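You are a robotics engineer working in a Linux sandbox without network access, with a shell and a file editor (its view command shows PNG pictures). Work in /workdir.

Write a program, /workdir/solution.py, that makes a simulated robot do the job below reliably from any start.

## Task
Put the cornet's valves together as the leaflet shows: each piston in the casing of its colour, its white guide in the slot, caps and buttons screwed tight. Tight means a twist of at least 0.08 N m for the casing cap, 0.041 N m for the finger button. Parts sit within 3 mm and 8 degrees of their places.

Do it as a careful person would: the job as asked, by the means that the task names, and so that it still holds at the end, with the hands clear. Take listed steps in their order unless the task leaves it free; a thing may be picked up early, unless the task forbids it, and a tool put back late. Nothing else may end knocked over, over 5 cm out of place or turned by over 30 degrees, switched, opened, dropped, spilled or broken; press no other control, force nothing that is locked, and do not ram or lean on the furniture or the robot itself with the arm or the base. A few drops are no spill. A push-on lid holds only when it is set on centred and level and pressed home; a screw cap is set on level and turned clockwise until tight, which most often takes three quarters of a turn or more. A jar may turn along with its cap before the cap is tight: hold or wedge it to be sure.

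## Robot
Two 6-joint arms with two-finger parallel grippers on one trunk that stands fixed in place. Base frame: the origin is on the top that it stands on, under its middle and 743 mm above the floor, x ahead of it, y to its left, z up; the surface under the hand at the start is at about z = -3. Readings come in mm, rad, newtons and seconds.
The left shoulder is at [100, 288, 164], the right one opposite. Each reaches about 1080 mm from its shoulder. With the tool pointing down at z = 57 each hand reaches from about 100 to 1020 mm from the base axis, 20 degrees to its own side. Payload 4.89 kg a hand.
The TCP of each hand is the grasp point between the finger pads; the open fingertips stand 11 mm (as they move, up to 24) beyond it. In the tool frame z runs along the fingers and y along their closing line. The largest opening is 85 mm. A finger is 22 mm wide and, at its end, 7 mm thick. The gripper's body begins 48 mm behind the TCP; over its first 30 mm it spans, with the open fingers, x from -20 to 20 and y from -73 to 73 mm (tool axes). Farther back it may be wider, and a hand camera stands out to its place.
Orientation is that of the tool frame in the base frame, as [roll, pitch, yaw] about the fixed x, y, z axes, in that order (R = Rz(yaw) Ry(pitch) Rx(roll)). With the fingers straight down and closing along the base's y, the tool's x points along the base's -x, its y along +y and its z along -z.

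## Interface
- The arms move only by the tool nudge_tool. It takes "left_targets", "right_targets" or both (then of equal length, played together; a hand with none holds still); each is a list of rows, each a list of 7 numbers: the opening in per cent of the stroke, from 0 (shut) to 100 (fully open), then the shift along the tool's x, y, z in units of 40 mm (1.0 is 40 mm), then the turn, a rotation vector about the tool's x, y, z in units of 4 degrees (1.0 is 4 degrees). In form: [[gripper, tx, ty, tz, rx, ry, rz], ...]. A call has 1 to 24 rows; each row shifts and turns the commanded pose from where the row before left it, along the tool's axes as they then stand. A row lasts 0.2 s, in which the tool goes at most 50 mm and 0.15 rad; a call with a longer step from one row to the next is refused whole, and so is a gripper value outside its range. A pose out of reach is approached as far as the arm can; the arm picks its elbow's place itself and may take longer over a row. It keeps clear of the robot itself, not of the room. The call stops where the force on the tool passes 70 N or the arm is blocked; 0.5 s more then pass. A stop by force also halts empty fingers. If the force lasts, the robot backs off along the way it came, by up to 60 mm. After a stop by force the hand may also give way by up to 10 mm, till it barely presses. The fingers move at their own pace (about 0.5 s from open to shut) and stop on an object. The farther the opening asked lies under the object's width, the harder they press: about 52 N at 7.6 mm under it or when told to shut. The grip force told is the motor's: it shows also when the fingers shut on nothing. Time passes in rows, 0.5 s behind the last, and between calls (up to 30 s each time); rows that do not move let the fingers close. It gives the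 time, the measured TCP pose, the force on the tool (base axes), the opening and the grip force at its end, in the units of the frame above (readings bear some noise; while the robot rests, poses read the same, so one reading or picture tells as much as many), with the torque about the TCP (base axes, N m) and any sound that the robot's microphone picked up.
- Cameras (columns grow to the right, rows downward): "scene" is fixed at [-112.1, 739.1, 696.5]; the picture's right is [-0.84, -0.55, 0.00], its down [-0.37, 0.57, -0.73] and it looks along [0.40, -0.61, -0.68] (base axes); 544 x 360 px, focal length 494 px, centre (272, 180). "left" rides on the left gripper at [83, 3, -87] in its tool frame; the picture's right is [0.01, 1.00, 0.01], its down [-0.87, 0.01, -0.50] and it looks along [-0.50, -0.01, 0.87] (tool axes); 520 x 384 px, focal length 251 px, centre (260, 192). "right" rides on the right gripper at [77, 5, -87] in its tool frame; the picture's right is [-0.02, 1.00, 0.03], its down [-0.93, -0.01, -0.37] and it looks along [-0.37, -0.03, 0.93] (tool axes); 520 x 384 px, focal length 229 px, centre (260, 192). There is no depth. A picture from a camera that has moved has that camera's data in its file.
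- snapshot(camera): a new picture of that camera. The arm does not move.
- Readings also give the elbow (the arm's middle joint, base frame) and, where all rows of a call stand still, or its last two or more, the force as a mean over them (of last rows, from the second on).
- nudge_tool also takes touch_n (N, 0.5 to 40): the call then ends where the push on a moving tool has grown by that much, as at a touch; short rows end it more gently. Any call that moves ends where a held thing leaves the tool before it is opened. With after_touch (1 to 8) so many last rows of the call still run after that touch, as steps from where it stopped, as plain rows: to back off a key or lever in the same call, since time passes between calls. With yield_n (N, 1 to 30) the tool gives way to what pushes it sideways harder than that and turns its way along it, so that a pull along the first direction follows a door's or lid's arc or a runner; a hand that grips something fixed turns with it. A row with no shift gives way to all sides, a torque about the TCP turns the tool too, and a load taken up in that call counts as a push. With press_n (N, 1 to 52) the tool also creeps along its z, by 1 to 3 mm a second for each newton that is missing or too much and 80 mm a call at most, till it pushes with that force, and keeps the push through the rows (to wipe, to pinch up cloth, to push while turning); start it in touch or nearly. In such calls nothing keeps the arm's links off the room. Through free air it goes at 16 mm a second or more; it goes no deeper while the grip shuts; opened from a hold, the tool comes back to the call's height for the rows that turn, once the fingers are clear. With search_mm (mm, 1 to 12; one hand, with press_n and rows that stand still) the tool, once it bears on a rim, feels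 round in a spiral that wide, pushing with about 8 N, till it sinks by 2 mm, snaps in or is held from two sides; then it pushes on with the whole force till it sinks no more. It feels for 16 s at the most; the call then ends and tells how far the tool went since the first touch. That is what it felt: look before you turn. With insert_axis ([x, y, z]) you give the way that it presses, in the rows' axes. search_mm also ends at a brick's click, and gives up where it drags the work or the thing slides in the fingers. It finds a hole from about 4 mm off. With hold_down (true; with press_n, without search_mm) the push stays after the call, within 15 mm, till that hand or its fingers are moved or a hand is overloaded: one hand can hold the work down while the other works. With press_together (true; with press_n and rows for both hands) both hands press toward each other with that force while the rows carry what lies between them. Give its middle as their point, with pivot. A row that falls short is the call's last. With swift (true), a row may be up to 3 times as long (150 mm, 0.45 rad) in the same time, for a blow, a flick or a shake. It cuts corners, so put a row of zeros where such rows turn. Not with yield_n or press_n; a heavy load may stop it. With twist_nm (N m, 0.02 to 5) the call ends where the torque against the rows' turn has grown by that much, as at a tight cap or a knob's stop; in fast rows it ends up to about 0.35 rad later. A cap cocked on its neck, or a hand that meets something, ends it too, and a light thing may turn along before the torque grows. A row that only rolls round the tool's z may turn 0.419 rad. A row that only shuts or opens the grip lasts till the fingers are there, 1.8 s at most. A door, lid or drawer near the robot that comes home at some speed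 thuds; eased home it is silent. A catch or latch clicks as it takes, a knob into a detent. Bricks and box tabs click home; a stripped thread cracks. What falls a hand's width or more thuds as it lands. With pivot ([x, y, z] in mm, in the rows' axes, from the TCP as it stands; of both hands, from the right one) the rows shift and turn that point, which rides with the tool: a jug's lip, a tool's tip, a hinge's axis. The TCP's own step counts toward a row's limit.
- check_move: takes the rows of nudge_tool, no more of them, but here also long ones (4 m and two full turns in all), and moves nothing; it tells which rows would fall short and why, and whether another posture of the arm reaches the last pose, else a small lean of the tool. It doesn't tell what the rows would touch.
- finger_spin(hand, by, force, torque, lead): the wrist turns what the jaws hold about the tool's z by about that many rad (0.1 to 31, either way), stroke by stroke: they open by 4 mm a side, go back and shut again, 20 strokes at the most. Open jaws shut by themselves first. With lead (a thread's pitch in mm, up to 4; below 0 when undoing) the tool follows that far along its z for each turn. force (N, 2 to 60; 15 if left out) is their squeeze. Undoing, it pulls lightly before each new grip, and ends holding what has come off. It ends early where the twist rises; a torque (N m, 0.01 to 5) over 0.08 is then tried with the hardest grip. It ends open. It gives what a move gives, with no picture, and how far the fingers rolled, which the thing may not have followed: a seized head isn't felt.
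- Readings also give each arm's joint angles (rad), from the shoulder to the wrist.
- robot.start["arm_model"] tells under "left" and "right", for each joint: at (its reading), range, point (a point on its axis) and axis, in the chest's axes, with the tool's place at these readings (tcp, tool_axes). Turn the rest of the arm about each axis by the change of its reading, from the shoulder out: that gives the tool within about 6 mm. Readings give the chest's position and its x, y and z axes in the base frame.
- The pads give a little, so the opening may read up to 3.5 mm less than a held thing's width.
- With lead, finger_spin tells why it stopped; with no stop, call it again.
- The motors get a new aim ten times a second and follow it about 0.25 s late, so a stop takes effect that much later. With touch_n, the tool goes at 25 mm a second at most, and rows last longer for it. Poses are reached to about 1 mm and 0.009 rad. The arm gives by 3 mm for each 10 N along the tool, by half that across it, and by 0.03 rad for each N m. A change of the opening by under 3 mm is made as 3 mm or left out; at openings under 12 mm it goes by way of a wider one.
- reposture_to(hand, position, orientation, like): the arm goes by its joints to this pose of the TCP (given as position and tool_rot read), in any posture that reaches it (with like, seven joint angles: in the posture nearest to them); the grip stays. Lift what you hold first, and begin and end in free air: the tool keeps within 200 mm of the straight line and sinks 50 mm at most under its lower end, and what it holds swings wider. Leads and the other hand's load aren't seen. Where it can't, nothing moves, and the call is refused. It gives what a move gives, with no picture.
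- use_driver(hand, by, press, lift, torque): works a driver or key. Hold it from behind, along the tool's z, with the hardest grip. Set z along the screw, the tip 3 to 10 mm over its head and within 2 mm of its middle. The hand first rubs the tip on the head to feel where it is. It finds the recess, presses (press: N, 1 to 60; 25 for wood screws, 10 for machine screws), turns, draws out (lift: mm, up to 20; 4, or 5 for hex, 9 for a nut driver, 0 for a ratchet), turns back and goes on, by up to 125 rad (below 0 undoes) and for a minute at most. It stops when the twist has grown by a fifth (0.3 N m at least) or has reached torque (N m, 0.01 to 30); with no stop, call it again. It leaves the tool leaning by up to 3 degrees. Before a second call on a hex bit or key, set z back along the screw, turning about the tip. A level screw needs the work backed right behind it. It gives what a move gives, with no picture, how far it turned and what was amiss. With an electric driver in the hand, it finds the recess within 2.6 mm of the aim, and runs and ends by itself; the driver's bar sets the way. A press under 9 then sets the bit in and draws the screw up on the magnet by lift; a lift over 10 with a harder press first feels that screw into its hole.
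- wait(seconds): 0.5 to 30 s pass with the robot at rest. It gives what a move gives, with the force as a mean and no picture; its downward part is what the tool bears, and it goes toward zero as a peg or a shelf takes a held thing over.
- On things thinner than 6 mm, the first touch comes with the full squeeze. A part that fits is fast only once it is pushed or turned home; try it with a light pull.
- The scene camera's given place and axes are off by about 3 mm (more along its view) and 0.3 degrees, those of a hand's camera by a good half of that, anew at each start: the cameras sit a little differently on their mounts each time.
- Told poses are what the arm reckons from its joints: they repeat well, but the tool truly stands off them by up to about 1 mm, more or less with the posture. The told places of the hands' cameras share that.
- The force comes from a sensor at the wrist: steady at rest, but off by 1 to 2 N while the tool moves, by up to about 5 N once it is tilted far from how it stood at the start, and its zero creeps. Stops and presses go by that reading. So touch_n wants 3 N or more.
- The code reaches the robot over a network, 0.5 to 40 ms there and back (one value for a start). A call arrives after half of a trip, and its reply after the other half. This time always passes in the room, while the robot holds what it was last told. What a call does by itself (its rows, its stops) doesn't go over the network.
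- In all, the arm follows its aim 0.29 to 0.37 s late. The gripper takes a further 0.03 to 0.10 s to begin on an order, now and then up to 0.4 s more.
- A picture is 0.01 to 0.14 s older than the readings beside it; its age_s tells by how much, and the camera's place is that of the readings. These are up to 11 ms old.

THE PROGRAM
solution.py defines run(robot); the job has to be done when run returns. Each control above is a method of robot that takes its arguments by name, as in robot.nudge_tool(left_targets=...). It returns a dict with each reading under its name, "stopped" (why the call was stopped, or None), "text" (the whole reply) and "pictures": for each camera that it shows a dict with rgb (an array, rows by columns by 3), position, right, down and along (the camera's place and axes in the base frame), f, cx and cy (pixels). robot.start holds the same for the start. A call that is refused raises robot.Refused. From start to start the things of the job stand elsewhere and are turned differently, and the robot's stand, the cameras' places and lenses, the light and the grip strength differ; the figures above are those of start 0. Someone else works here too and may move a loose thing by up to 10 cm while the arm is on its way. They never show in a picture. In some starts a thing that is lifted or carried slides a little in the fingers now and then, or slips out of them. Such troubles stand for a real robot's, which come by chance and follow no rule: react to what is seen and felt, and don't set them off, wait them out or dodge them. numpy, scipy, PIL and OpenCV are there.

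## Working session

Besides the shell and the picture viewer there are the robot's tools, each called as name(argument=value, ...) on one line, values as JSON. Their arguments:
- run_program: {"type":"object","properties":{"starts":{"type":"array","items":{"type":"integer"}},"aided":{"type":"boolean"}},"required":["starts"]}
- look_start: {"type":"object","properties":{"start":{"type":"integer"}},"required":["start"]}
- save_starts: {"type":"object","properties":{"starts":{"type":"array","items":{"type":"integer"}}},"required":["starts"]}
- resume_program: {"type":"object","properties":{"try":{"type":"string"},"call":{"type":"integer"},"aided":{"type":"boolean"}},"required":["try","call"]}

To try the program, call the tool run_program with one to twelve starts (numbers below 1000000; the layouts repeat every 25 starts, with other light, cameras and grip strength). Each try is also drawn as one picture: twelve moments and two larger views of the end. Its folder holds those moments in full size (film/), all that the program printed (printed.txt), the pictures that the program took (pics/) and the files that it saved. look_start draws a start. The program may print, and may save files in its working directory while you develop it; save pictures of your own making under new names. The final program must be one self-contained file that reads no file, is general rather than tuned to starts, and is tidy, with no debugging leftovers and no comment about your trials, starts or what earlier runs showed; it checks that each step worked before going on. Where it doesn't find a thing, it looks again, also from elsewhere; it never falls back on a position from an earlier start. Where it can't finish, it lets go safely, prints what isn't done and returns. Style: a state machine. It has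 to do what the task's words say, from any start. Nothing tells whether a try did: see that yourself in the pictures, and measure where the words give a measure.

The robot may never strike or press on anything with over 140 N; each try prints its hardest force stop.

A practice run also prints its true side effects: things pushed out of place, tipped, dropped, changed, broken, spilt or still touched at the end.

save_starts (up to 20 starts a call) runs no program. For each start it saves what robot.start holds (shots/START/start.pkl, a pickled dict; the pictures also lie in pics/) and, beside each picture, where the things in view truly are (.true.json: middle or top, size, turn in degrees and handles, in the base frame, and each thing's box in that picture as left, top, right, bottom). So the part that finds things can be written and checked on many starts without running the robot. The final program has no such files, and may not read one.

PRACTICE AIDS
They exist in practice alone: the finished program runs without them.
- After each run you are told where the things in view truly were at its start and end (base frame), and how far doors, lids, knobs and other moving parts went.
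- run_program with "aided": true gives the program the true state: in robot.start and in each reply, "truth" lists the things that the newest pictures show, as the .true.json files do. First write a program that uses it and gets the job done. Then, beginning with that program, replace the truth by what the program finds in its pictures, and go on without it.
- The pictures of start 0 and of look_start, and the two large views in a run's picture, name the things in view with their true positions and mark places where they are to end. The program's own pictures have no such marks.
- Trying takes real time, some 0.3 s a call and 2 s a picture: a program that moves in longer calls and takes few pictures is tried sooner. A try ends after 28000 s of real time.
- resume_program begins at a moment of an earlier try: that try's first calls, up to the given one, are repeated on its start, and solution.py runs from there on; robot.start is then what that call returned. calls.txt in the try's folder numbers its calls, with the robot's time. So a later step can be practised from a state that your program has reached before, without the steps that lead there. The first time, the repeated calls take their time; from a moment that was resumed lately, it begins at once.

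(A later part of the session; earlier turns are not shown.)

```bash
cd /workdir && cat dev/src/p_fitting.py dev/aid.py dev/lab.py dev/mk.sh dev/lg.sh dev/ed.py
```

```text
# --------------------------------------------------------------------------- fitting a part by feel

GENTLE, FIRM, HARD = 4.0, 20.0, 40.0     # newtons


def rings_of(*radii):
    """Sideways offsets to try: none at first, then ever wider."""
    counts = [max(6, round(2 * math.pi * radius / 1.3)) for radius in radii]
    return np.concatenate([np.zeros((1, 3))] + [r * heading(np.arange(n) * 360 / n) for r, n in zip(radii, counts)])


class Fitting:
    """An arm that works on one valve with the part that it holds. Heights are those of the part's foot over the rim."""

    def __init__(self, arm, valve, visit):
        self.arm, self.valve, self.visit, self.hold = arm, valve, visit, arm.held
        self.kind, self.size = self.hold.kind, self.hold.size
        self.way = visit.pose.R @ (EY if self.hold.guide is None else self.hold.guide)
        self.offset, self.spin = np.zeros(3), 0.0

    def pose(self, height):
        centre = self.valve.at(self.arm.cornet, height + self.kind.height / 2) + self.offset
        return placings(self.hold, centre, UP, turn(UP, self.spin) @ self.way)

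    def foot(self, pose):
        return self.hold.carried_by(pose).at(0) - self.valve.at(self.arm.cornet, 0)

    @property
    def height(self):
        return self.foot(self.arm.pose)[2] / self.size

    def press_to(self, height, push, step=1.0):
        """Lowers the part to a height, or till it bears with that push. Tells whether it does."""
        return self.arm.feel(self.pose(height - GIVE * push), push, step)

    def sinks(self, top, end):
        """Lowers the part gently past something that high. Tells whether it got to the end; if not, it is lifted again."""
        touched = self.arm.feel(self.pose(top + 3), FIRM / 2) or self.press_to(end, GENTLE)
        if touched and self.height > top + 1.5:      # it hangs lower in the fingers than was thought
            self.hold = replace(self.hold, centre=self.hold.centre - (self.height - top - 0.5) * self.size * self.hold.axis)
        elif touched and self.kind is PISTON and self.height < top - 0.5:       # past the chamfer, the fit is close
            self.press_to(end, FIRM)
            if end + 2 < self.height < top - 2.5:
                self.press_to(end, HARD)
        if self.height < end + 2:
            return True
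        self.arm.move(self.pose(top + 3))
        return False

    def finds_way(self, top, end, offsets=rings_of(1.2, 2.4, 3.6), confirmed=lambda: True):
        """Tries the offsets till the part sinks from top to end."""
        for self.offset in self.offset + offsets @ axes_round(UP, self.visit.pose.R[:, 0]).T:
            if self.sinks(top, end):
                if confirmed():
                    if norm(self.arm.load[:2]) > 2:
                        self.offset = self.foot(self.arm.pose) * [1, 1, 0]
                    return True
                self.arm.move(self.pose(top + 3))
        return False

    def slide_to(self, height, spin):
        """Moves a piston along its bore. A close fit lets it turn only meanwhile."""
        self.spin = spin
        self.arm.feel(self.pose(height), HARD)
        self.offset = self.offset + GIVE / 2 * self.arm.load * [1, 1, 0]

    def finds_slot(self):
        """Slides a piston down, turned a little farther each time, till its guide sinks into the slot."""
        on_rim = -GUIDE_HEIGHTS[0]
        for spin in (0, 5, -5, 10, -10, 15, -15, 20, -20):
            self.slide_to(on_rim + 35, (self.spin + spin) / 2)
            self.slide_to(on_rim + 4, spin)
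            self.press_to(on_rim - 8, max(self.arm.load[2], 0) + FIRM / 2)
            if self.height < on_rim - 4.5:
                return True
        return False

    def is_on_stem(self):
        """A button that is on the stem cannot be moved sideways."""
        here = self.arm.aim
        for way in (here.R[:, 1], -here.R[:, 1]):
            held_back = self.arm.feel(here.shifted(4 * way), 3, 0.7)
            self.arm.move(here)
            if not held_back:
                return False
        return True

    def insert(self):
        """Brings the part to its seat. Tells whether it got there."""
        if self.kind is SPRING:
            return self.finds_way(0, self.foot(self.visit.pose)[2] / self.size + GIVE * GENTLE)
        if self.kind is PISTON:
            return self.finds_way(0, -10) and self.finds_slot()
        if self.kind is BUTTON:
            return self.finds_way(STEM_TOP, BUTTON.seat, confirmed=self.is_on_stem)
        if not self.finds_way(STEM_TOP, STEM_TOP - CAP.height - 2):
            return False
        if not self.finds_way(0, CAP.seat, rings_of(0.9)):
            self.offset = np.zeros(3)       # the stem leads it onto the neck when the fingers open
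            self.arm.move(self.pose(2))
        return True

    def stroke_range(self, opening):
        """How many degrees the fingers can turn each way between the other valves."""
        spins = np.arange(45)
        poses = placings(holds(self.kind, self.size)[0], self.valve.at(self.arm.cornet, self.kind.seat + self.kind.height / 2), UP,
                         turn(UP, np.r_[spins, -spins]) @ self.way)
        others = [solid for valve in self.arm.bench.valves if valve is not self.valve for part in valve.parts for solid in part.solids()]
        hand = working_hand(self.hold.width, opening)
        free = (self.arm.clearance(poses, hand, others) > 1.8) & (self.arm.clearance(poses, hand, self.arm.bench.fixed) > 1.2)
        free &= self.arm.can_stand(joint_angles(self.arm.side, poses), hand)
        return max(12, np.cumprod(free.reshape(2, -1).all(0)).sum())

    @property
    def twist(self):
        return self.arm.read("wrist_torque")[2]

    def tighten(self):
        """Turns the part clockwise, stroke by stroke, till it is tight. Gives the twist that it then bears, or None."""
        arm, kind, opening = self.arm, self.kind, self.hold.width + 5
        reach, height, turned = self.stroke_range(opening), self.height, 0.0
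        arm.held = None
        while turned < 1500:
            slack, start, self.spin = self.twist, arm.pose, -reach
            stiff = arm.move(self.pose(height), twist_nm=1.2 * kind.twist)
            turned += angle_between(start.R[:, 1], arm.pose.R[:, 1])
            self.spin = wrap(bearing(arm.pose.R[:, 1]) - bearing(self.way))
            while stiff and self.spin > -reach and self.twist - slack < 2 * kind.twist + 0.03:
                self.spin -= 1.5
                arm.follow(Pose.stack([self.pose(height)] * 3))
            twist = self.twist - slack
            if twist >= 2 * kind.twist + 0.03:
                return twist
            arm.grip(opening)
            self.hold, self.offset, self.spin, height = holds(kind, self.size)[0], np.zeros(3), reach, kind.seat
            arm.move(self.pose(height))
            if not arm.close_on(self.hold):
                raise Setback(f"the {kind.name} is no longer on the {self.valve.colour} valve")
        arm.held = self.hold
        return None

import pickle,time,resource
np.set_printoptions(suppress=True,linewidth=200,precision=1)
def dump(v): return dict(pic=dict(rgb=v.rgb,position=v.told.p,right=v.told.R[:,0],down=v.told.R[:,1],along=v.told.R[:,2],f=v.focal,cx=v.middle[0]+.5,cy=v.middle[1]+.5),tool=(v.tool.p,v.tool.R),opening=v.opening,arms=[(a.start,a.start+a.axis*a.length,a.radius) for a in v.arms],err=v.mount_error.copy(),truth=getattr(v,'truth',None))
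def dpart(p): return p and (ORDER.index(p.kind),p.size,p.centre,p.axis,p.colour,p.guide,p.strength,p.examined)
def upart(d): return d and Part(ORDER[d[0]],*d[1:])
def dfix(f): return f and (f.origin,f.yaw,f.size)
def ufix(f): return f and Fixture(*f)
G={'n':0,'job':None,'truth':[]}
LOG=open('log.txt','w'); RAW=open('raw.txt','w')
def log(*a): LOG.write('%d '%G['n']+' '.join(('%.2f'%x if isinstance(x,float) else str(x)) for x in a)+'\n'); LOG.flush()
_print=print
def print(*a): log('!!',*a); 'tight at' in a[0] or _print(*a)
def pp(p): return p and '%s%s T%d s%.0f'%(p.kind.name,p.centre,p.tilt,min(p.strength,999))+(' %s g%.0f'%(p.colour,bearing(p.guide)) if p.colour else '')
def near_truth(c):
    T=[t for t in G['truth'] if t['name'].split()[-1] in('spring','piston','cap','button')]
    if not T: return ''
    t=min(T,key=lambda t:norm(c-t['centre'])); return '| true %s %s T%s Y%s'%(t['name'],np.array(t['centre'])-c,t['tilt'],t['yaw'])
CAP_CALLS=1600
class Enough(BaseException): pass
class Spy:
    def __init__(s,robot): s.r=robot; s.start=robot.start; s.Refused=robot.Refused
    def __getattr__(s,n):
        def f(**k):
            G['n']+=1
            if G['n']>CAP_CALLS: raise Enough()
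            r=getattr(s.r,n)(**k)
            if n=='nudge_tool': RAW.write('%d %s %s\n'%(G['n'],{a:(len(b) if isinstance(b,list) else round(b,2)) for a,b in k.items()},' '.join(str(r[list(k)[0][:-8]+'_'+w]) for w in('position','tool_rot','wrist_force','wrist_torque','finger_gap'))+' '+str(r['stopped'])[:60])); RAW.flush()
            if n=='snapshot': G['truth']=r.get('truth') or []
            if r.get('stopped') and 'asked' not in r['stopped']: log('STOP',r['stopped'])
            if 'heard' in r['text']: log([l for l in r['text'].split('\n') if 'heard' in l][0][:90])
            return r
        return f
def after(cls,name):
    def deco(g):
        f=getattr(cls,name) if cls else globals()[name]
        def w(*a,**k): r=f(*a,**k); g(r,*a,**k); return r
        setattr(cls,name,w) if cls else globals().update({name:w})
    return deco
@after(Arm,'look')
def _(v,a): v.truth=G['truth']
@after(Arm,'close_on')
def _(r,a,p):
    if G['state']!='tighten' or not r: log('  close',r,a.gap,p.width,a.read('grasp_force'),a.read('wrist_force'))
@after(Arm,'move')
def _(r,a,*x,**k):
    if 'twist_nm' in k: G['tw'].append('%.0f%s/%.0f'%(1000*a.read('wrist_torque')[2],'*' if r else '',a.read('wrist_force')[2]))
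@after(Fitting,'sinks')
def _(r,f,a,b,*x): log('  sinks',r,'to',float(b),'at',G.get('h'),f.offset[:2],float(f.spin),f.arm.load)
@after(Arm,'feel')
def _(r,a,*x):
    f=G['job'].fitting
    if G['state']=='check': j=G['job']; log('   proud',(a.pose.out([0,0,fingertip(a.opening)])-j.valve.at(a.cornet,j.kind.seat+j.kind.height))[2],r,a.load,a.gap)
    if f: G['h']='%.1f%s'%(f.height,'*' if r else '')
@after(Fitting,'press_to')
def _(r,f,h,p):
    if p>4.1: log('    press',float(h),float(p),'->',G.get('h'),float(f.spin),f.arm.load)
@after(Fitting,'slide_to')
def _(r,f,h,p): log('    slide',G.get('h'),float(p),f.arm.load,f.offset)
@after(Fitting,'is_on_stem')
def _(r,f): log('  on stem',r)
@after(Fitting,'stroke_range')
def _(r,f,o): log('  range',r)
@after(Job,'close_views')
def _(r,j,a,place,*x): pickle.dump(dict(views=[dump(v) for v in r],place=place,job=djob(j)),open('views%04d.pkl'%G['n'],'wb')); log('  views',a.name,len(r),place,near_truth(place))
@after(None,'recognise')
def _(r,*a): log('  rec',pp(r),near_truth(r.centre))
@after(None,'guide_profile')
def _(r,V,p): G['gv']=V
@after(Job,'read_piston')
def _(r,*a): pickle.dump(dict(views=[dump(v) for v in G.pop('gv')],part=dpart(r)),open('guide%04d.pkl'%G['n'],'wb')); log('  piston',pp(r),near_truth(r.centre))
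@after(None,'fit_rims')
def _(r,*a): log('  rims',r[0].at(RIM_HEIGHT*UP),r[0].yaw,'%.3f'%r[0].size,r[1])
@after(None,'seen_in_hand')
def _(r,v,h):
    pickle.dump(dict(view=dump(v),hold=dpart(h)),open('hand%04d.pkl'%G['n'],'wb')); log('  hand',pp(h),'->',r.centre-h.centre,r.tilt-h.tilt,'miss',v.tool.p-G['job'].arm.aim.p,near_truth(r.carried_by(v.tool).centre))
def djob(j):
    b=j.bench
    return dict(level=b.level,leaflet=b.leaflet and (b.leaflet.p,b.leaflet.R),fix=[dfix(f) for f in(b.cornet,b.rack,b.tray)],parts=[dpart(p) for p in b.parts],valves=[(v.place,v.colour,[dpart(p) for p in v.parts]) for v in b.valves],
        arms=[(a.aim.p,a.aim.R,a.opening,dpart(a.held),a.mount_error,dfix(a.cornet)) for a in j.arms],hope=j.hope.astype(np.float16))
def ujob(j,d):
    b=j.bench; b.level=d['level']; b.leaflet=Pose(*d['leaflet']); b.cornet,b.rack,b.tray=map(ufix,d['fix']); b.parts=list(map(upart,d['parts'])); b.valves=[Valve(y,c,list(map(upart,P))) for y,c,P in d['valves']]; b.fixed=b.fixed_things()
    for a,(p,R,o,h,e,c) in zip(j.arms,d['arms']): a.aim,a.opening,a.held,a.mount_error,a.cornet=Pose(p,R),o,upart(h),e,ufix(c)
    j.hope=d['hope'].astype(float); j.spots[...,2]=b.floor(j.spots)
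def traced(name):
    f=getattr(Job,name)
    def w(j):
        if name=='survey' and RESUME: ujob(j,pickle.loads(RESUME)); return State.CHOOSE
        if name=='choose': pickle.dump(djob(j),open('job%04d.pkl'%G['n'],'wb'))
        G['state']=name; G['tw']=[]
        if name!='choose': log(name.upper(),j.arm.name,'t%.0f cpu%.0f mem%d'%(j.arm.readings['t'],time.process_time(),resource.getrusage(0).ru_maxrss//1000))
        try: r=f(j)
        finally:
            if G['tw']: log('  tw',' '.join(G['tw']))
            if name=='survey': pickle.dump({a.name[0]+str(i):dump(v) for a in j.arms for i,v in enumerate(j.overview[a])},open('overview.pkl','wb'))
        if name=='choose': log('CHOOSE',j.kind.name,j.valve.colour,pp(j.part))
        if name=='sight_valves': log([(v.place,v.colour) for v in j.bench.valves],'level',j.bench.level,'\n   '+'; '.join(pp(p) for p in sorted(j.bench.parts,key=lambda p:-p.strength)[3:15]))
        return r
    setattr(Job,name,w)
for _s in State:
    if _s is not State.END: traced(_s.name.lower())
RESUME=None
def run(robot):
    G['job']=Job(Spy(robot))
    try: G['job'].run()
    except Enough: print('CALL CAP')
import sys,glob,pickle,time,os
sys.path.insert(0,'/workdir/dev')
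import data; sys.stdout.reconfigure(line_buffering=True)
for f in sorted(glob.glob('/workdir/dev/src/*.py')): exec(compile(open(f).read(),f,'exec'))
np.set_printoptions(suppress=True,linewidth=200,precision=2)
def old_views(s):
    err={h:np.zeros(6) for h in 'lr'}; out={}
    for n,p in data.pics(s).items():
        if n=='sc': continue
        side=1 if n[0]=='l' else -1; T=Pose(p['tcp'],p['R']); O=Pose(np.array([520,-290.*side,400]),tool_axes(0))
        arms=[Cone(a-r*unit(b-a),b+r*unit(b-a),r+8) for sd,t in((side,T),(-side,O)) for a,b,r in arm_shape(sd,joint_angles(sd,t))[1][:3]]
        out[n]=View(p,T,p['gap'],err[n[0]],arms)
    return out
def tile(ims,cols,name='/workdir/dev/m.png'):
    H=max(i.shape[0] for i in ims);W=max(i.shape[1] for i in ims)
    out=np.zeros((-(-len(ims)//cols)*H,cols*W,3),np.uint8)
    for k,i in enumerate(ims): out[k//cols*H:k//cols*H+i.shape[0],k%cols*W:k%cols*W+i.shape[1]]=i if i.ndim==3 else i[...,None]
    cv2.imwrite(name,out)
def pmap(f,xs):
    import multiprocessing as mp
    cv2.setNumThreads(1)
    with mp.Pool(2) as P: return P.map(f,xs,1)
def undump(d,err): return View(d['pic'],Pose(*d['tool']),d['opening'],err,[Cone(*a) for a in d['arms']])
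def views(s):
    fs=sorted(glob.glob(f'/workdir/runs/*_start{s}/survey.pkl'))
    if not fs: return old_views(s)
    err={h:np.zeros(6) for h in 'lr'}
    return {n:undump(d,err[n[0]]) for n,d in pickle.load(open(fs[-1],'rb')).items()}
def calibrated(s):
    V=views(s); (p,R),e=pickle.load(open('/workdir/dev/cal.pkl','rb'))[s]; b=Bench(); b.leaflet=Pose(p,R)
    for h in 'lr': V[h+'0'].mount_error[:]=e[h]
    return V,b
def undump2(d):
    v=undump(d,d['err']); v.truth=d.get('truth'); return v
def closeups(s):
    d=pickle.load(open(sorted(glob.glob(f'/workdir/runs/*_start{s}/close.pkl'))[-1],'rb')); b=Bench(); b.leaflet=Pose(*d['leaflet']); b.cornet,b.rack,b.tray=[Fixture(*f) for f in d['boards']]; b.level=b.cornet.origin[2]
    b.fixed=b.fixed_things(); return b,d
def true_bench(s):
    B=pickle.load(open('/workdir/dev/boards.pkl','rb')); C=pickle.load(open('/workdir/dev/cal.pkl','rb'))
    t=Bench(); t.cornet,t.rack,t.tray=[Fixture(*f) for f in B[s]]; t.leaflet=Pose(*C[s][0]); T=data.truth(s)
    t.level=float([x for x in T if x['name']=='leaflet'][0]['foot_top_z'][0]); t.tray=replace(t.tray,yaw=t.cornet.yaw)
    for f in(t.cornet,t.rack,t.tray): f.origin[2]=t.level
    K={'spring':SPRING,'piston':PISTON,'cap':CAP,'button':BUTTON}
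    for x in T:
        w=x['name'].split()
        if w[-1] in K and w[0] in('valve','casing','finger')+tuple(HUES):
            t.parts.append(Part(K[w[-1]],t.size,np.array(x['centre'],float),turn(heading(x['yaw']),x['tilt'])@UP,*((w[0],heading(x['yaw']-90)) if w[1]=='piston' else ())))
    t.fixed=t.fixed_things(); return t
def crop(v,c,r=26,n=120,pts=None,gain=True):
    uv=v.project(c); k=n/2/(r*v.focal/norm(v.camera.p-c)); up=unit(v.project(c+UP)-uv); M=k*np.array([[-up[1],up[0]],[-up[0],-up[1]]]); M=np.c_[M,n/2-M@uv]
    im=cv2.warpAffine(v.rgb[...,::-1],M,(n,n),flags=cv2.INTER_CUBIC)
    if gain: im=(255*(im/255.)**min(1,np.log(.42)/np.log(np.median(im)/255+.01))).astype(np.uint8)
    if pts is not None:
        for p in v.project(pts)@M[:,:2].T+M[:,2]:
            x,y=np.rint(p).astype(int)
            if 0<=x<n and 0<=y<n: im[y,x]=(255,0,255)
    return im
def survey(s): return [undump2(x) for x in pickle.load(open(sorted(glob.glob(f'/workdir/runs/*_start{s}/survey.pkl'))[-1],'rb')).values()]
SET=[2,3,5,9,12,14,21,22,24]
def rec_bench(s):
    t=true_bench(s)
    if s not in SET: return t
    f=f'/workdir/dev/rec{s}.pkl'; b,d=closeups(s)
    if not os.path.exists(f):
        c,m=fit_rims([undump2(x) for x in d['casings']['left']],b.cornet); b.cornet=c; b.level=c.origin[2]; b.rack.origin[2]=b.tray.origin[2]=b.level; b.fixed=b.fixed_things()
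        P=[recognise([undump2(x) for x in vs],b,np.array(x['centre'],float)) for x,vs in d['parts'] if 'piston' not in x['name']]
        pickle.dump(((c.origin,c.yaw,c.size),[(ORDER.index(p.kind),p.centre,p.axis,p.strength) for p in P]),open(f,'wb'))
    c,P=pickle.load(open(f,'rb')); b.cornet=Fixture(*c); b.level=c[0][2]; b.rack.origin[2]=b.tray.origin[2]=b.level; b.fixed=b.fixed_things()
    b.parts=[Part(ORDER[k],b.size,c,a if abs(a[2])<.99 else np.sign(a[2])*UP) for k,c,a,st in P if st>5]+[p for p in t.parts if p.kind is PISTON]
    b.parts=[replace(p,axis=unit(p.axis*[1,1,0])) if abs(p.axis[2])<.15 else p for p in b.parts]
    return b
def upart(d): return d and Part(ORDER[d[0]],*d[1:])
def ubench(d):
    b=Bench(); b.level=d['level']; b.leaflet=Pose(*d['leaflet']); b.cornet,b.rack,b.tray=[Fixture(*f) for f in d['fix']]; b.parts=list(map(upart,d['parts'])); b.valves=[Valve(y,c,list(map(upart,P))) for y,c,P in d['valves']]; b.fixed=b.fixed_things(); return b
def hand(f):
    d=pickle.load(open(f,'rb')); return undump2(d['view']),upart(d['hold'])
def vset(f):
    d=pickle.load(open(f,'rb')); return [undump2(v) for v in d['views']],d['place'],ubench(d['job'])
def fake_job(f,st=0):
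    exec(open('/workdir/dev/fake.py').read(),globals()); d=pickle.load(open(f,'rb')); d=d.get('job',d); r=Fake(st); j=Job(r); b=ubench(d); j.bench.__dict__.update(b.__dict__)
    for a,(p,R,o,h,e,c) in zip(j.arms,d['arms']):
        a.aim,a.opening,a.held,a.mount_error,a.cornet=Pose(p,R),o,upart(h),e,Fixture(*c)
        for dd in (r.d,a.readings): dd[a.name+'_position']=p; dd[a.name+'_tool_rot']=Rotation.from_matrix(R).as_euler('xyz'); dd[a.name+'_finger_gap']=o
    j.hope=d['hope'].astype(float); j.spots[...,2]=j.bench.floor(j.spots); return j
#!/bin/bash
# mk.sh [job pickle to resume from]
cd /workdir; cat dev/src/*.py dev/aid.py > solution.py
[ -n "$1" ] && python3 -c "
import sys,zlib,base64; print('import zlib,base64; RESUME=zlib.decompress(base64.b64decode(%r)); G[\"n\"]=%d'%(base64.b64encode(zlib.compress(open('$1','rb').read())),int('$1'[-8:-4])))" >> solution.py
python3 -m pyflakes solution.py 2>/dev/null | grep -v "redefinition" ; python3 -m py_compile solution.py
#!/bin/bash
# compact log
for d in "$@"; do echo == $d; cut -c1-150 $d/log.txt | grep  "piston piston\|hand piston\|press\|slide\|sinks\|!!\|SET_D\|SEARCH\|STOP\|stem False\|proud\|close False.* [0-9]*\.[0-9]* [1-9]" | sed 's/ 0.00 / /; s/-> \[0. 0. 0.\]//' | awk '/sinks False/{printf "%s ",$7; next}{print}'; done
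def sub(f,a,b):
    import glob
    f=glob.glob('/workdir/dev/src/'+f+'*')[0] if '/' not in f else f
    s=open(f).read(); assert s.count(a)==1,(f,a,s.count(a)); open(f,'w').write(s.replace(a,b))
```

```bash
cd /workdir && cat dev/src/e_fixtures.py; cat dev/layouts.txt | cut -c1-260 | head -40
```

```text
# ------------------------------------------------------------------------ finding the fixed things

def feature_points(views):
    """Places in the room of features that are recognised in two views."""
    sift, found, points = cv2.SIFT_create(), [], [np.zeros((0, 3))]
    for view in views:
        grey = cv2.normalize(view.shade, None, 0, 255, cv2.NORM_MINMAX, cv2.CV_8U)
        spots, looks = sift.detectAndCompute(grey, view.clear_of().astype(np.uint8))
        if len(spots) > 2:
            sights = np.c_[(cv2.KeyPoint_convert(spots) - view.middle) / view.focal, np.ones(len(spots))]
            found.append((view.camera.p, unit(sights) @ view.camera.R.T, looks))
    for (eye_a, rays_a, looks_a), (eye_b, rays_b, looks_b) in itertools.combinations(found, 2):
        pairs = [(best.queryIdx, best.trainIdx) for best, second in cv2.BFMatcher().knnMatch(looks_a, looks_b, 2)
                 if best.distance < 0.8 * second.distance]
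        if pairs:
            a, b = rays_a[[i for i, _ in pairs]], rays_b[[j for _, j in pairs]]
            normal = np.cross(a, b)
            depth = dot(np.cross(eye_b - eye_a, b), normal) / np.maximum(dot(normal, normal), 1e-9)
            meet = (np.abs(unit(normal) @ (eye_b - eye_a)) < 5) & (norm(normal) > 0.2) & (depth > 60) & (depth < 700)
            points.append((eye_a + depth[:, None] * a)[meet])
    return np.concatenate(points)


def find_leaflet(views, level):
    """The pose of the leaflet's face, or None: the leaning plane with most features, and the sheet's outline in it."""
    points = feature_points(views)
    points = points[points[:, 2] > level + 25]
    if len(points) < 30:
        return None
    a, b, c = points[np.random.default_rng(0).integers(len(points), size=(3, 2000))]
    backs = unit(np.cross(b - a, c - a))
    backs *= -np.sign(backs[:, 2:])
    on_plane = (np.abs(backs @ points.T - dot(backs, a)[:, None]) < 6) & (np.abs(backs[:, 2:] + 0.5) < 0.3)
    points = points[on_plane[np.argmax(on_plane.sum(1))]]
    if len(points) < 25:
        return None
    back = np.linalg.svd(points - points.mean(0), full_matrices=False)[2][2]
    back *= -np.sign(back[2])
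    left = unit(np.cross(UP, back))
    up, half = np.cross(back, left), np.array(LEAFLET_HALF)
    middle = points.mean(0)
    face = Pose(middle + (half[1] - (middle[2] - level) / up[2]) * up, np.stack([left, up, back], 1))
    span = np.percentile(face.into(points)[:, 0], (4, 96))
    shifts = np.arange(span[1] - half[0] - 10, span[0] + half[0] + 10, 2.0)
    if not len(shifts):
        return None
    contrast = 0
    for side in (-half[0], half[0]):
        line = face.out(grid(shifts + side, np.linspace(-140, 140, 30)))
        seen = 0
        for view in views:
            colour, clear = blur(np.dstack([view.shade, 2 * view.tint]), 1), view.clear_of()
            jump = norm(view.sample(colour, line + 3 * left) - view.sample(colour, line - 3 * left))
            seen = seen + view.sample(clear, line)[..., None] * np.dstack([np.minimum(jump, 0.3), np.ones(jump.shape)])
        contrast = contrast + seen[..., 0].sum(1) / (seen[..., 1].sum(1) + 5)
    return face.shifted(shifts[np.argmax(contrast)] * left)


def match_print(views, leaflet):
    """Spots of the leaflet's print matched between views: spot numbers, view numbers and pixels."""
    sheet = leaflet.out(grid(np.arange(-205, 205), np.arange(-143, 143)))
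    flats, usable = [], []
    for view in views:
        flat = view.sample(view.shade, sheet)
        flats.append(blur(flat, 1.2) - blur(flat, 5))
        facing = dot(unit(sheet - view.camera.p), leaflet.R[:, 2]) > 0.3
        clear = (view.sample(view.clear_of(), sheet) > 0.99) & facing
        usable.append(cv2.erode(clear.astype(np.uint8), np.ones((39, 39)), borderValue=0) > 0)
    count = np.sum(usable, 0)
    mean = (np.sum(np.multiply(flats, usable), 0) / np.maximum(count, 1)).astype(np.float32)
    spots = cv2.goodFeaturesToTrack(mean, 150, 0.03, 12, mask=(count > 2).astype(np.uint8), blockSize=9)
    matches = []
    for spot, (column, row) in enumerate([] if spots is None else spots[:, 0].astype(int)):
        seen_in = [i for i in range(len(views)) if usable[i][row, column]]
        nearest = min(seen_in, key=lambda i: norm(views[i].camera.p - sheet[row, column]))
        patch = flats[nearest][row - 10:row + 11, column - 10:column + 11]
        found = []
        for i in seen_in:
            likeness = cv2.matchTemplate(flats[i][row - 19:row + 20, column - 19:column + 20], patch, cv2.TM_CCOEFF_NORMED)
            a, b = np.unravel_index(likeness.argmax(), likeness.shape)
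            if likeness[a, b] > 0.85 and 0 < a < 18 and 0 < b < 18:
                shift = np.array([a, b]) - 9 + peak_offset(likeness[a - 1:a + 2, b - 1:b + 2])
                found.append((spot, i, views[i].project(sheet[row, column] + leaflet.R[:, :2] @ shift)))
        matches += found if len(found) > 2 else []
    return matches


def peak_offset(c):
    """Where the top of a 3 x 3 patch lies, from its middle."""
    mixed = (c[2, 2] + c[0, 0] - c[2, 0] - c[0, 2]) / 4
    curve = [[c[2, 1] + c[0, 1] - 2 * c[1, 1], mixed], [mixed, c[1, 2] + c[1, 0] - 2 * c[1, 1]]]
    return np.clip(-np.linalg.pinv(curve) @ [c[2, 1] - c[0, 1], c[1, 2] - c[1, 0]] / 2, -1, 1)


def pad_offset(views):
    """How far the camera has to be shifted for the edges of the finger pads to appear where they do."""
    view, edges = views[0], sum(edge_tensor(np.sqrt(view.rgb.mean(-1, keepdims=True)), 0.7) for view in views)
    y, tip = view.opening / 2, fingertip(view.opening)
    outline, outward = (array[:, [2, 0, 1]] for array in border((y + 1.75, tip - 36.8), (y + 7.1, tip - 2.5), 1.3))
    weights = np.tile(1 + 4 * np.abs(outward[:, 2]), 2)
    points, ways = (np.r_[array, array * [1, -1, 1]] for array in (outline + PAD_HALF_WIDTH * EX, np.cross(outward, EX)))
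    return maximise(lambda shifts: view.read_edges(edges, view.tool.out(points - shifts[:, None]), ways @ view.tool.R.T)[0] @ weights,
                    np.zeros(3), (1.5, 1, 2), 10, 400)[0]


def calibrate_camera(views, leaflet):
    """Finds a camera's mount error from the leaflet's print and the finger pads. Gives the refined leaflet, or None."""
    mount_error, scale = views[0].mount_error, np.array([2, 2, 2, 0.004, 0.004, 0.004])
    for pad_weight in (0, 3, 3):
        matches = match_print(views, leaflet)
        if len(matches) < 40:
            return None
        spots, seen_in, pixels = (np.array(column) for column in zip(*matches))
        spots = np.unique(spots, return_inverse=True)[1]
        sights = unit(np.c_[(pixels - views[0].middle) / views[0].focal, np.ones(len(pixels))])
        by_pads = mount_error[:3] + np.clip(pad_offset(views), -1.5, 1.5)

        def triangulate(error):
            mount_error[:] = error * scale
            cameras = Pose.stack([view.camera for view in views])[seen_in]
            rays = np.einsum("nij,nj->ni", cameras.R, sights)
            aside = np.eye(3) - rays[:, :, None] * rays[:, None]
            normal, right = np.zeros((spots.max() + 1, 3, 3)), np.zeros((spots.max() + 1, 3, 1))
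            np.add.at(normal, spots, aside)
            np.add.at(right, spots, aside @ cameras.p[..., None])
            points = np.linalg.solve(normal, right)[..., 0]
            ways = unit(points[spots] - cameras.p)
            misses = np.einsum("nij,nj->ni", aside, ways).ravel() * views[0].focal
            return points, np.r_[misses, 0.3 * error, np.tile(0.2 * pad_weight * (mount_error[:3] - by_pads), 40)]

        fit = least_squares(lambda error: triangulate(error)[1], mount_error / scale, loss="soft_l1", f_scale=0.2)
        local = leaflet.into(triangulate(fit.x)[0])
        plane = least_squares(lambda c: local[:, 2] - c[0] - local[:, :2] @ c[1:], np.zeros(3), loss="cauchy").x
        leaflet = Pose(leaflet.out(plane[0] * UP), leaflet.R @ Rotation.from_rotvec([plane[2], -plane[1], 0]).as_matrix())
    return leaflet


BENCH_AREA = ((-40, -560), (660, 560))


def wood_map(view, bench):
    """How much warmer than the table each pixel is, from 0 to 1, times its weight; and that weight."""
    clear = view.clear_of(bench.uprights())
    spots = grid(*(np.arange(low, high, 12) for low, high in zip(*BENCH_AREA)), bench.level)
    warmth = view.tint @ np.float32([1, 0.25])
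    on_table = view.sample(warmth, spots)[view.sample(clear, spots) > 0.99]
    if len(on_table) < 50:
        return np.zeros((*clear.shape, 2), np.float32)
    limit = max(np.median(on_table) + 0.1, 0.04)
    return np.dstack([np.clip((warmth - limit) / 0.1 + 0.5, 0, 1) * clear, clear])


def mean_over(views, maps, points, doubt=0.3):
    """The weighted mean over the views of maps that hold (value times weight, weight)."""
    seen = sum(view.sample(image, points) for view, image in zip(views, maps))
    return seen[..., 0] / (seen[..., 1] + doubt)


def find_boards(views, bench):
    """Puts the cornet, the piston rack and the tray on the bench. Tells whether they were found."""
    maps = [wood_map(view, bench) for view in views]
    spots = grid(*(np.arange(low, high, 3) for low, high in zip(*BENCH_AREA)), bench.level + 8)
    wood = cv2.morphologyEx((mean_over(views, maps, spots) > 0.65).astype(np.uint8), cv2.MORPH_OPEN, disc(1))
    cores, count = ndimage.label(cv2.erode(ndimage.binary_fill_holes(wood).astype(np.uint8), disc(10), borderValue=0))
    boards = []
    for label in range(1, count + 1):
        corners = cv2.boxPoints(cv2.minAreaRect(spots[cores == label][:, :2].astype(np.float32))).astype(float)
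        short, long = sorted((corners[1] - corners[0], corners[2] - corners[1]), key=norm)
        if 30 < norm(short) < 110 and norm(long) > 80:
            boards.append((norm(long) + 63, np.r_[corners.mean(0), bench.level], float(bearing(long))))
    if len(boards) < 3:
        return False
    (length, middle, lie), *others = sorted(boards, key=lambda board: -board[0])[:3]
    size = length / (2 * CORNET_BOARD[1][1])
    block = grid(np.arange(-75, 76, 10), (-12, 12), RACK_BLOCK[1][2] - 3)
    racks = [(Fixture(middle - turn(UP, lie + yaw) @ (np.mean(RACK_BOARD, 0) * [size, size, 0]), wrap(lie + yaw), size), i)
             for i, (_, middle, lie) in enumerate(others) for yaw in (0, 180)]
    bench.rack, i = max(racks, key=lambda rack: mean_over(views, maps, rack[0].at(block)).mean() + 3 * norm(
        np.std([tint_of(views, rack[0].at((x, 0, RACK_FLOOR + 55)), 4) for x in RACK_PLACES], 0)))
    bench.cornet = max((Fixture(middle, wrap(lie + yaw), size) for yaw in (-90, 90)),
                       key=lambda cornet: cornet.frame.into(bench.rack.origin)[1])     # the rack is at the mouthpiece's end
    bench.tray = Fixture(others[1 - i][1], bench.cornet.yaw + wrap(2 * (others[1 - i][2] - bench.cornet.yaw)) / 2)
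    for band in (8, 3, 1.5):
        maps = [wood_map(view, bench) for view in views]
        bench.cornet = fit_board(views, maps, bench.cornet, CORNET_BOARD, band, True)
        bench.level = bench.cornet.origin[2]
        for name, corners, size in (("rack", RACK_BOARD, bench.size), ("tray", TRAY_BOARD, 1.0)):
            board = getattr(bench, name)
            board = Fixture(np.r_[board.origin[:2], bench.level], board.yaw, size)
            setattr(bench, name, fit_board(views, maps, board, corners, band, False))
    return True


def fit_board(views, maps, board, corners, band, any_size):
    """Moves a board till its outline parts wood from table in all views."""
    edge, outward = border(*corners, 14)

    def score(rows):
        frames, inner, outer = Pose(rows[:, :3], turn(UP, rows[:, 3])), 0, 0
        ways = outward @ np.swapaxes(frames.R, 1, 2)
        for view, wood in zip(views, maps):
            far_side = dot(board.frame.into(view.camera.p) - edge * board.size, outward) < 0
            outline = frames.out((edge + np.outer(far_side, UP) * corners[1][2]) * rows[:, 4, None, None])
            inner, outer = inner + view.sample(wood, outline - band * ways), outer + view.sample(wood, outline + band * ways)
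        return ((inner[..., 0] + 0.5) / (inner[..., 1] + 1) - (outer[..., 0] + 0.5) / (outer[..., 1] + 1)).mean(1)

    spread = band * np.array([0.7, 0.7, 0.5 * any_size, 0.25, 0.003 * any_size])
    best = maximise(score, [*board.origin, board.yaw, board.size], spread, 6, 120)[0]
    return Fixture(best[:3], best[3], best[4])


def fit_rims(views, cornet):
    """The cornet as placed by the bright rims of its casings, and how well they match, up to 1."""
    ways, middles = heading(np.arange(-160, 161, 10)), grid(0, CASING_PLACES).reshape(-1, 1, 3)

    def score(rows):
        frames, total = Pose(rows[:, :3], turn(UP, rows[:, 3])), 0
        rings = [frames.out((middles + radius * ways).reshape(-1, 3) * rows[:, 4, None, None])
                 for radius in (BORE - width, (BORE + NECK) / 2, NECK + width)]
        for view, shade in zip(views, shades):
            inside, rim, outside = (view.sample(shade, ring) for ring in rings)
            total += (np.tanh(2 * (rim - inside)) + np.tanh(2 * (rim - outside))).mean(1) / 2
        return total / len(views) - 0.02 * (rows[:, 3] - cornet.yaw) ** 2

    best = np.r_[cornet.at(RIM_HEIGHT * UP), cornet.yaw, cornet.size]
    for width, share in ((1.5, 1), (0.6, 0.25)):
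        shades = [blur(view.shade, 0.8 * width) for view in views]
        best, match = maximise(score, best, share * np.array([2, 2, 3, 0.5, 0.015]), 10)
    return Fixture(best[:3] - RIM_HEIGHT * best[4] * UP, best[3], best[4]), match


def tint_of(views, middle, radius, axis=UP):
    """The tint of a band round this axis."""
    ways = heading(np.arange(0, 360, 10))[:, :2] @ np.array(across(axis))
    tints = [np.zeros((1, 2))]
    for view in views:
        sight = view.camera.p - middle
        points = middle + radius * ways[ways @ unit(sight - dot(sight, axis) * axis) > 0.7] + np.outer((-3, 0, 3), axis)[:, None]
        tints.append(view.sample(view.tint, points)[view.sample(view.clear_of(), points) > 0.99])
    return np.median(np.concatenate(tints), 0)


def name_colours(tints):
    """The colours, all different, that suit these tints best."""
    return max(itertools.permutations(HUES, len(tints)), key=lambda names: sum(heading(HUES[name])[:2] @ unit(tint) for name, tint in zip(names, tints)))
0: | S (288,321,6) (365,354,6) (381,183,-3) | C (91,96,-3) (299,188,-3) (345,101,-3) | B (90,-99,-3) (168,-165,5) (345,-57,-3)
1: | S (141,-39,-6) (171,16,-6) (347,-32,-6) | C (150,-127,-6) (195,-252,2) (269,-392,-6) | B (245,-301,2) (255,-251,2) (421,-281,-6)
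2: | S (240,339,-1) (291,-43,-1) (327,83,-1) | C (88,-69,-1) (380,53,-1) (487,-402,-1) | B (146,-167,-2)T90 (318,-346,7) (373,-427,-1)
3: | S (69,182,-4) (167,496,-4) (295,99,-4) | C (60,-246,-4) (164,-335,-4) (196,-193,4) | B (69,-146,-4) (263,24,-6)T90 (317,-257,-7)T90
4: | S (93,-3,-2) (140,3,-2) (322,151,-2) | C (164,-157,-2) (345,-334,-2) (385,-146,-2) | B (137,-251,-2) (338,-115,-2) (375,-80,-2)
5: | S (116,4,-8) (283,263,0) (335,426,-8) | C (124,-97,-8) (230,-339,0) (348,-218,-10)T25 | B (332,-104,-8) (432,-207,-8) (438,-362,-8)T180
6: | S (331,147,-10) (372,429,-10) (392,35,-10) | C (224,-189,-2) (305,-37,-10) (374,-93,-10) | B (99,-113,-10) (165,-139,-10) (331,-90,-10)
7: | S (41,221,-5) (384,14,-5) (480,222,-5) | C (268,-386,-5) (298,-264,3) (391,-123,-5) | B (154,-277,-5) (245,-220,3) (379,-47,-5)
8: | S (305,113,-10) (319,-20,-10) (479,228,-10) | C (53,-133,-10) (106,-43,-10) (267,-307,-2) | B (136,-175,-10) (214,-316,-2) (400,-435,-10)
9: | S (122,84,-7) (346,114,-7) (370,443,-7) | C (81,-63,-7) (146,-338,-7) (321,-388,-7) | B (284,-201,0)T90 (304,38,-7) (380,-116,-7)
10: | S (51,283,-8) (112,44,-8) (123,165,-8) | C (271,-310,0) (281,-420,-8) (531,-334,-8) | B (307,-392,-8) (318,-35,-8) (349,-248,0)
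11: | S (25,257,-2) (111,71,-2) (362,41,-2) | C (6,-215,-2) (149,-295,6) (350,-292,-2) | B (63,-291,-2) (223,-293,6) (263,-199,6)
12: | S (343,142,-7) (364,-104,-7) (384,113,-7) | C (51,-240,-7) (112,-133,-7) (379,-194,-7) | B (155,-236,-7)T180 (307,-325,1) (319,-420,-7)
13: | S (115,66,-7) (157,345,-7) (258,474,-7) | C (103,-113,-7) (198,-266,1) (386,-180,-7) | B (137,-266,-7) (160,57,-7) (163,-40,-7)
14: | S (130,26,-8) (330,55,-8) (386,157,-8) | C (313,-237,-9)T24 (345,-47,-8) (404,-8,-8) | B (163,-262,-8)T180 (334,-111,-8) (362,-275,0)
15: | S (106,-30,-10) (361,33,-10) (404,340,-10) | C (144,-121,-10) (387,-173,-10) (439,-75,-10) | B (149,-148,-10)T180 (172,-286,-10) (353,-271,-2)
16: | S (83,284,0) (92,-48,0) (328,-40,0) | C (358,-106,0) (385,-236,0) (390,-16,0) | B (146,-231,0) (190,-337,8) (280,-275,0)
17: | S (166,236,8) (258,399,0) (351,-114,0) | C (77,-234,0) (149,-79,0) (384,-310,8) | B (127,-98,0) (196,57,12) (393,-366,8)
18: | S (115,294,-8) (404,136,-8) (480,314,-8) | C (128,-265,-8) (368,-450,-8) (560,-308,-8) | B (242,-294,0) (309,-316,0) (388,-396,-8)
19: | S (88,168,-8) (224,147,-8) (315,332,-8) | C (268,-329,0) (359,-167,-8) (364,-469,-8) | B (288,-131,-8) (326,-80,-8) (361,-205,-8)
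20: | S (411,226,-10) (429,132,-10) (434,342,-10) | C (129,48,-10) (186,-192,-2) (410,-268,-10) | B (137,-146,-10) (179,-312,-2) (355,-201,-10)
21: | S (200,325,1) (225,370,-7) (383,57,-7) | C (126,-288,-7) (331,35,-7) (445,-264,-7) | B (256,-210,-7)T180 (257,-401,-7) (347,-389,-7)
22: | S (272,140,-2) (324,365,-2) (330,96,-2) | C (189,-490,-2) (304,10,-2) (319,-268,-3)T25 | B (100,-202,-2) (278,-312,6) (361,-280,-2)
23: | S (125,92,-8) (163,175,-8) (258,458,-8) | C (124,-3,-8) (156,-142,-8) (483,-311,-8) | B (125,-230,-8) (290,-264,-4)T90 (358,31,-8)
24: | S (218,399,-10)T90 (340,-36,-7) (394,300,-7) | C (188,-184,-9)T27 (397,-46,-7) (418,-185,-7) | B (152,-242,-7) (233,-52,5) (333,-346,-7)
28: | S (69,182,-4) (167,496,-4) (295,99,-4) | C (60,-246,-4) (164,-335,-4) (196,-193,4) | B (69,-146,-4) (278,-4,-4)T180 (316,-257,-7)T90
```

```bash
cd /workdir && grep -v "tw \|range\|close True" runs/035_start35/log.txt | cut -c1-170 | sed -n '95,150p'; sed -n '/^47[0-9] /p' runs/035_start35/raw.txt | cut -c1-220; nproc; free -m
```

```text
447   rec button[ 522.4 -339.2    1.7] T24 s-5 | true casing cap [-39.4 -44.8  -4.7] T0 Y-144.0
447 CHOOSE cap red cap[ 281.  -420.    -2.6] T0 s36
447 EXAMINE left t729 cpu42 mem446
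468   views left 4 [ 281.  -420.    -2.6] | true casing cap [ 0.   0.  -0.4] T0 Y-68.0
468   rec cap[ 281.5 -419.7   -2.8] T0 s68 | true casing cap [-0.5 -0.3 -0.2] T0 Y-68.0
468 PICK left t765 cpu45 mem446
474 !! Setback: the cap is not where it was seen.
474 RECOVER left t780 cpu45 mem446
475 CHOOSE cap red cap[ 281.5 -419.7   -2.8] T0 s68
475 EXAMINE left t781 cpu45 mem446
493   views left 4 [ 281.5 -419.7   -2.8] | true casing cap [-0.5 -0.3 -0.2] T0 Y-68.0
493   rec cap[ 281.4 -420.1   -3.1] T3 s67 | true casing cap [-0.4  0.1  0.1] T0 Y-68.0
493 PICK left t809 cpu47 mem446
499 CARRY left t823 cpu47 mem446
501 INSERT left t828 cpu47 mem446
503   sinks True to 13.90 at 13.2 [0. 0.] 0.00 [0.4 0.2 0.6]
505   sinks True to -5.00 at -4.0* [0. 0.] 0.00 [-0.2 -1.5  1.8]
505 TIGHTEN left t838 cpu48 mem446
556 !! The red valve's cap is tight at 0.21 N m.
556 RELEASE left t955 cpu48 mem446
558 CHECK left t959 cpu48 mem446
562    proud -0.72 True [0.2 0.3 1.7] 13.20
563 CHOOSE cap blue button[ 349.  -248.     7.5] T0 s18
563 EXAMINE right t967 cpu48 mem446
582   views right 4 [ 349.  -248.     7.5] | true finger button [ 0.   0.  -0.5] T0 Y-75.0
582   rec button[ 348.2 -248.4    7. ] T0 s32 | true finger button [ 0.8  0.4 -0. ] T0 Y-75.0
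582 CHOOSE cap blue cap[ 272.  -309.     5.4] T0 s17
582 EXAMINE left t995 cpu51 mem446
603   views left 4 [ 272.  -309.     5.4] | true casing cap [-1.  -1.  -0.4] T0 Y-47.0
603   rec cap[ 271.5 -309.4    5.1] T0 s63 | true casing cap [-0.5 -0.6 -0.1] T0 Y-47.0
603 PICK left t1034 cpu54 mem446
609 CARRY left t1048 cpu54 mem446
612 INSERT left t1054 cpu54 mem446
614   sinks True to 13.90 at 11.9 [0. 0.] 0.00 [0.  0.  1.1]
616   sinks True to -5.00 at -3.4* [0. 0.] 0.00 [0.4 0.3 1.4]
616 TIGHTEN left t1064 cpu54 mem446
680 !! The blue valve's cap is tight at 0.19 N m.
680 RELEASE left t1198 cpu54 mem446
682 CHECK left t1203 cpu54 mem446
686    proud -1.02 True [ 0.2 -0.1  1.6] 12.80
687 CHOOSE cap green button[ 349.  -249.     7.5] T0 s19
687 EXAMINE right t1211 cpu54 mem446
706   views right 4 [ 349.  -249.     7.5] | true finger button [ 0.   1.  -0.5] T0 Y-75.0
706   rec button[ 348.6 -248.7    6.9] T0 s34 | true finger button [0.4 0.7 0.1] T0 Y-75.0
706 CHOOSE cap green spring[105.  330.   -0.1] T90 s2
706 SEARCH right t1239 cpu57 mem446
723   views right 4 [ 557.  -155.     2.1] | true finger button [-208.   -93.     4.9] T0 Y-75.0
723 CHOOSE cap green spring[105.  330.   -0.1] T90 s2
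723 SEARCH right t1270 cpu59 mem446
739   views right 4 [  83.  -419.     2.1] | true finger button [224.   27.   -3.1] T0 Y-55.0
739 CHOOSE cap green spring[105.  330.   -0.1] T90 s2
739 SEARCH right t1291 cpu61 mem446
758   views right 4 [542.  -38.    2.1] | true finger button [-224.     3.    -3.1] T0 Y27.0
758 CHOOSE cap green spring[105.  330.   -0.1] T90 s2
758 SEARCH right t1323 cpu62 mem446
779   views left 4 [539.  103.    2.1] | true finger button [-221.  -138.    -3.1] T0 Y27.0
471 {'left_targets': 23} [281.5, -419.3, 65.0] [-3.14, 0.0, 2.096] [1.1, -1.0, 0.2] [0.18, 0.16, 0.04] 40.7 None
472 {'left_targets': 16, 'touch_n': 4.0} [281.3, -420.0, 28.9] [-3.14, 0.0, 2.095] [1.2, -1.3, -0.3] [0.24, 0.17, 0.0] 40.7 stopped in row 16 (left hand): the force on the tool changed
473 {'left_targets': 3} [281.4, -420.0, 28.8] [-3.14, 0.0, 2.095] [1.1, -1.2, -0.4] [0.22, 0.14, 0.01] 40.7 None
474 {'left_targets': 2} [281.4, -418.9, 63.6] [-3.14, 0.0, 2.095] [0.8, -1.5, 0.5] [0.25, 0.09, -0.01] 40.7 None
475 {'left_targets': 1} [281.5, -419.1, 70.9] [-3.14, 0.0, 2.095] [1.5, -0.9, 0.6] [0.15, 0.21, 0.0] 40.7 None
477 {'left_targets': 11} [285.1, -416.3, 70.1] [3.141, 0.346, 0.784] [1.2, -1.0, 0.2] [0.17, 0.16, -0.07] 40.7 None
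478 {'left_targets': 3} [285.0, -416.3, 70.0] [3.141, 0.347, 0.784] [1.0, -1.1, 0.1] [0.18, 0.13, -0.07] 84.8 None
2
               total        used        free      shared  buff/cache   available
Mem:            3984         308        3739          13         122        3676
Swap:              0           0           0
```

```bash
cd /workdir && cat dev/t_det.py; ls -d runs/03[0-9]_* ; ls runs/035_start31 | head -30; ls runs/*/views*.pkl | wc -l; ls runs/*/overview.pkl | wc -l; grep -h "left the" runs/03*/log.txt | head; du -sh runs; df -h /workdir | tail -1
```

```text
exec(open('dev/lab.py').read())
def one(s):
    b,d=closeups(s); b.level=true_bench(s).level; V=survey(s); g=grid(*(np.arange(low, high, 3) for low, high in zip(*BENCH_AREA))); g[...,2]=b.floor(g); t0=time.time()
    R=sorted(spot_parts(V,b,g,True,60),key=lambda p:-p.strength); T=[t for t in d['truth'] if 'piston' not in t['name']]; o=''
    for i,p in enumerate(R):
        t=[t for t in T if norm((p.centre-t['centre'])[:2])<12]
        if t: o+=' [%d]%s%s>%s%d/%d'%(i,t[0]['name'].split()[1][0],t[0]['tilt'] or '',p.kind.name[0],p.tilt,p.strength); T.remove(t[0])
        elif i<16: o+=' %s%d/%d'%(p.kind.name[0],p.tilt,p.strength)
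    print(s,o,len(T),'%.1f'%(time.time()-t0))
pmap(one,SET)
runs/030_start8
runs/031_start8
runs/032_start27
runs/032_start29
runs/032_start30
runs/032_start31
runs/032_start32
runs/032_start33
runs/032_start34
runs/032_start35
runs/032_start37
runs/032_start39
runs/032_start43
runs/032_start45
runs/033_start27
runs/034_start27
runs/035_start30
runs/035_start31
runs/035_start32
runs/035_start33
runs/035_start34
runs/035_start35
runs/035_start43
runs/035_start52
runs/035_start62
calls.txt
film
film.png
guide0254.pkl
guide0305.pkl
guide0350.pkl
hand0265.pkl
hand0316.pkl
hand0361.pkl
job0131.pkl
job0164.pkl
job0195.pkl
job0227.pkl
job0278.pkl
job0329.pkl
job0374.pkl
job0473.pkl
job0569.pkl
job0701.pkl
job0786.pkl
job0872.pkl
job0890.pkl
job0912.pkl
job0931.pkl
job0951.pkl
job0970.pkl
job0992.pkl
job1012.pkl
job1030.pkl
job1047.pkl
495
25
593 STOP stopped in row 9 (right hand): the held thing left the tool; the commanded pose is now the measured one
593 !! Setback: the right arm was stopped on its way: stopped in row 9 (right hand): the held thing left the tool; the commanded pose is now the measured one.
4.6G	runs
/dev/vda        252G  6.0G   76G   8% /
```

```bash
cd /workdir && grep -n -B8 -A22 "left the tool" runs/035_start30/log.txt | cut -c1-170; sed -n '/^ *472/p' runs/035_start35/calls.txt | cut -c1-400
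```

```text
146-566 CHOOSE cap green cap[ 347.  -219.     2.8] T24 s24
147-566 EXAMINE right t1014 cpu42 mem446
148-584   views right 4 [ 347.  -219.     2.8] | true casing cap [ 0.   1.  -0.8] T26 Y-66.0
149-584   rec cap[ 347.5 -218.6    2. ] T26 s54 | true casing cap [-0.5  0.6 -0. ] T26 Y-66.0
150-584 PICK right t1043 cpu45 mem446
151-590   close True 26.40 26.74 19.3 [-1.7 -1.4  0.9]
152-591 CARRY right t1072 cpu53 mem446
153-591 SET_DOWN right t1072 cpu53 mem446
154:593 STOP stopped in row 9 (right hand): the held thing left the tool; the commanded pose is now the measured one
155:593 !! Setback: the right arm was stopped on its way: stopped in row 9 (right hand): the held thing left the tool; the commanded pose is now the measured one.
156-593 RECOVER right t1074 cpu53 mem446
157-594 CHOOSE cap green button[ 427.  -360.     1.5] T90 s18
158-594 EXAMINE right t1075 cpu53 mem446
159-614   views right 4 [ 427.  -360.     1.5] | true finger button [ 0.   0.  -0.5] T90 Y76.0
160-614   rec button[ 427.  -360.     0.2] T89 s26 | true finger button [-0.   0.   0.8] T90 Y76.0
161-614 CHOOSE cap green cap[ 459.  -262.    -2.2] T0 s19
162-614 EXAMINE right t1109 cpu56 mem446
163-633   views right 4 [ 459.  -262.    -2.2] | true casing cap [ 1.   2.  -0.8] T0 Y-1.0
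164-633   rec cap[ 459.9 -260.2   -3.3] T0 s89 | true casing cap [0.1 0.2 0.3] T0 Y-1.0
165-633 PICK right t1142 cpu59 mem446
166-638   close True 26.80 26.74 17.1 [-0.7 -0.8  1.5]
167-639 CARRY right t1155 cpu59 mem446
168-641 INSERT right t1158 cpu59 mem446
169-643   sinks True to 13.90 at 12.6 [0. 0.] 0.00 [-0.1  0.4  0.5]
170-645   sinks True to -5.00 at -3.9* [0. 0.] 0.00 [ 0.2 -0.2  0.9]
171-645 TIGHTEN right t1168 cpu59 mem446
172-645   range 23
173-708 !! The green valve's cap is tight at 0.20 N m.
174-708   tw 30/0 20/4 30/1 20/1 30/0 10/3 20/1 20/1 10/0 30/0 20/1 20/1 20/1 10/1 -130*/1
175-708 RELEASE right t1282 cpu59 mem446
176-710 CHECK right t1286 cpu59 mem446
177-714    proud -0.59 True [-0.3  0.1  0.7] 12.40
472 777.4 s nudge_tool
```

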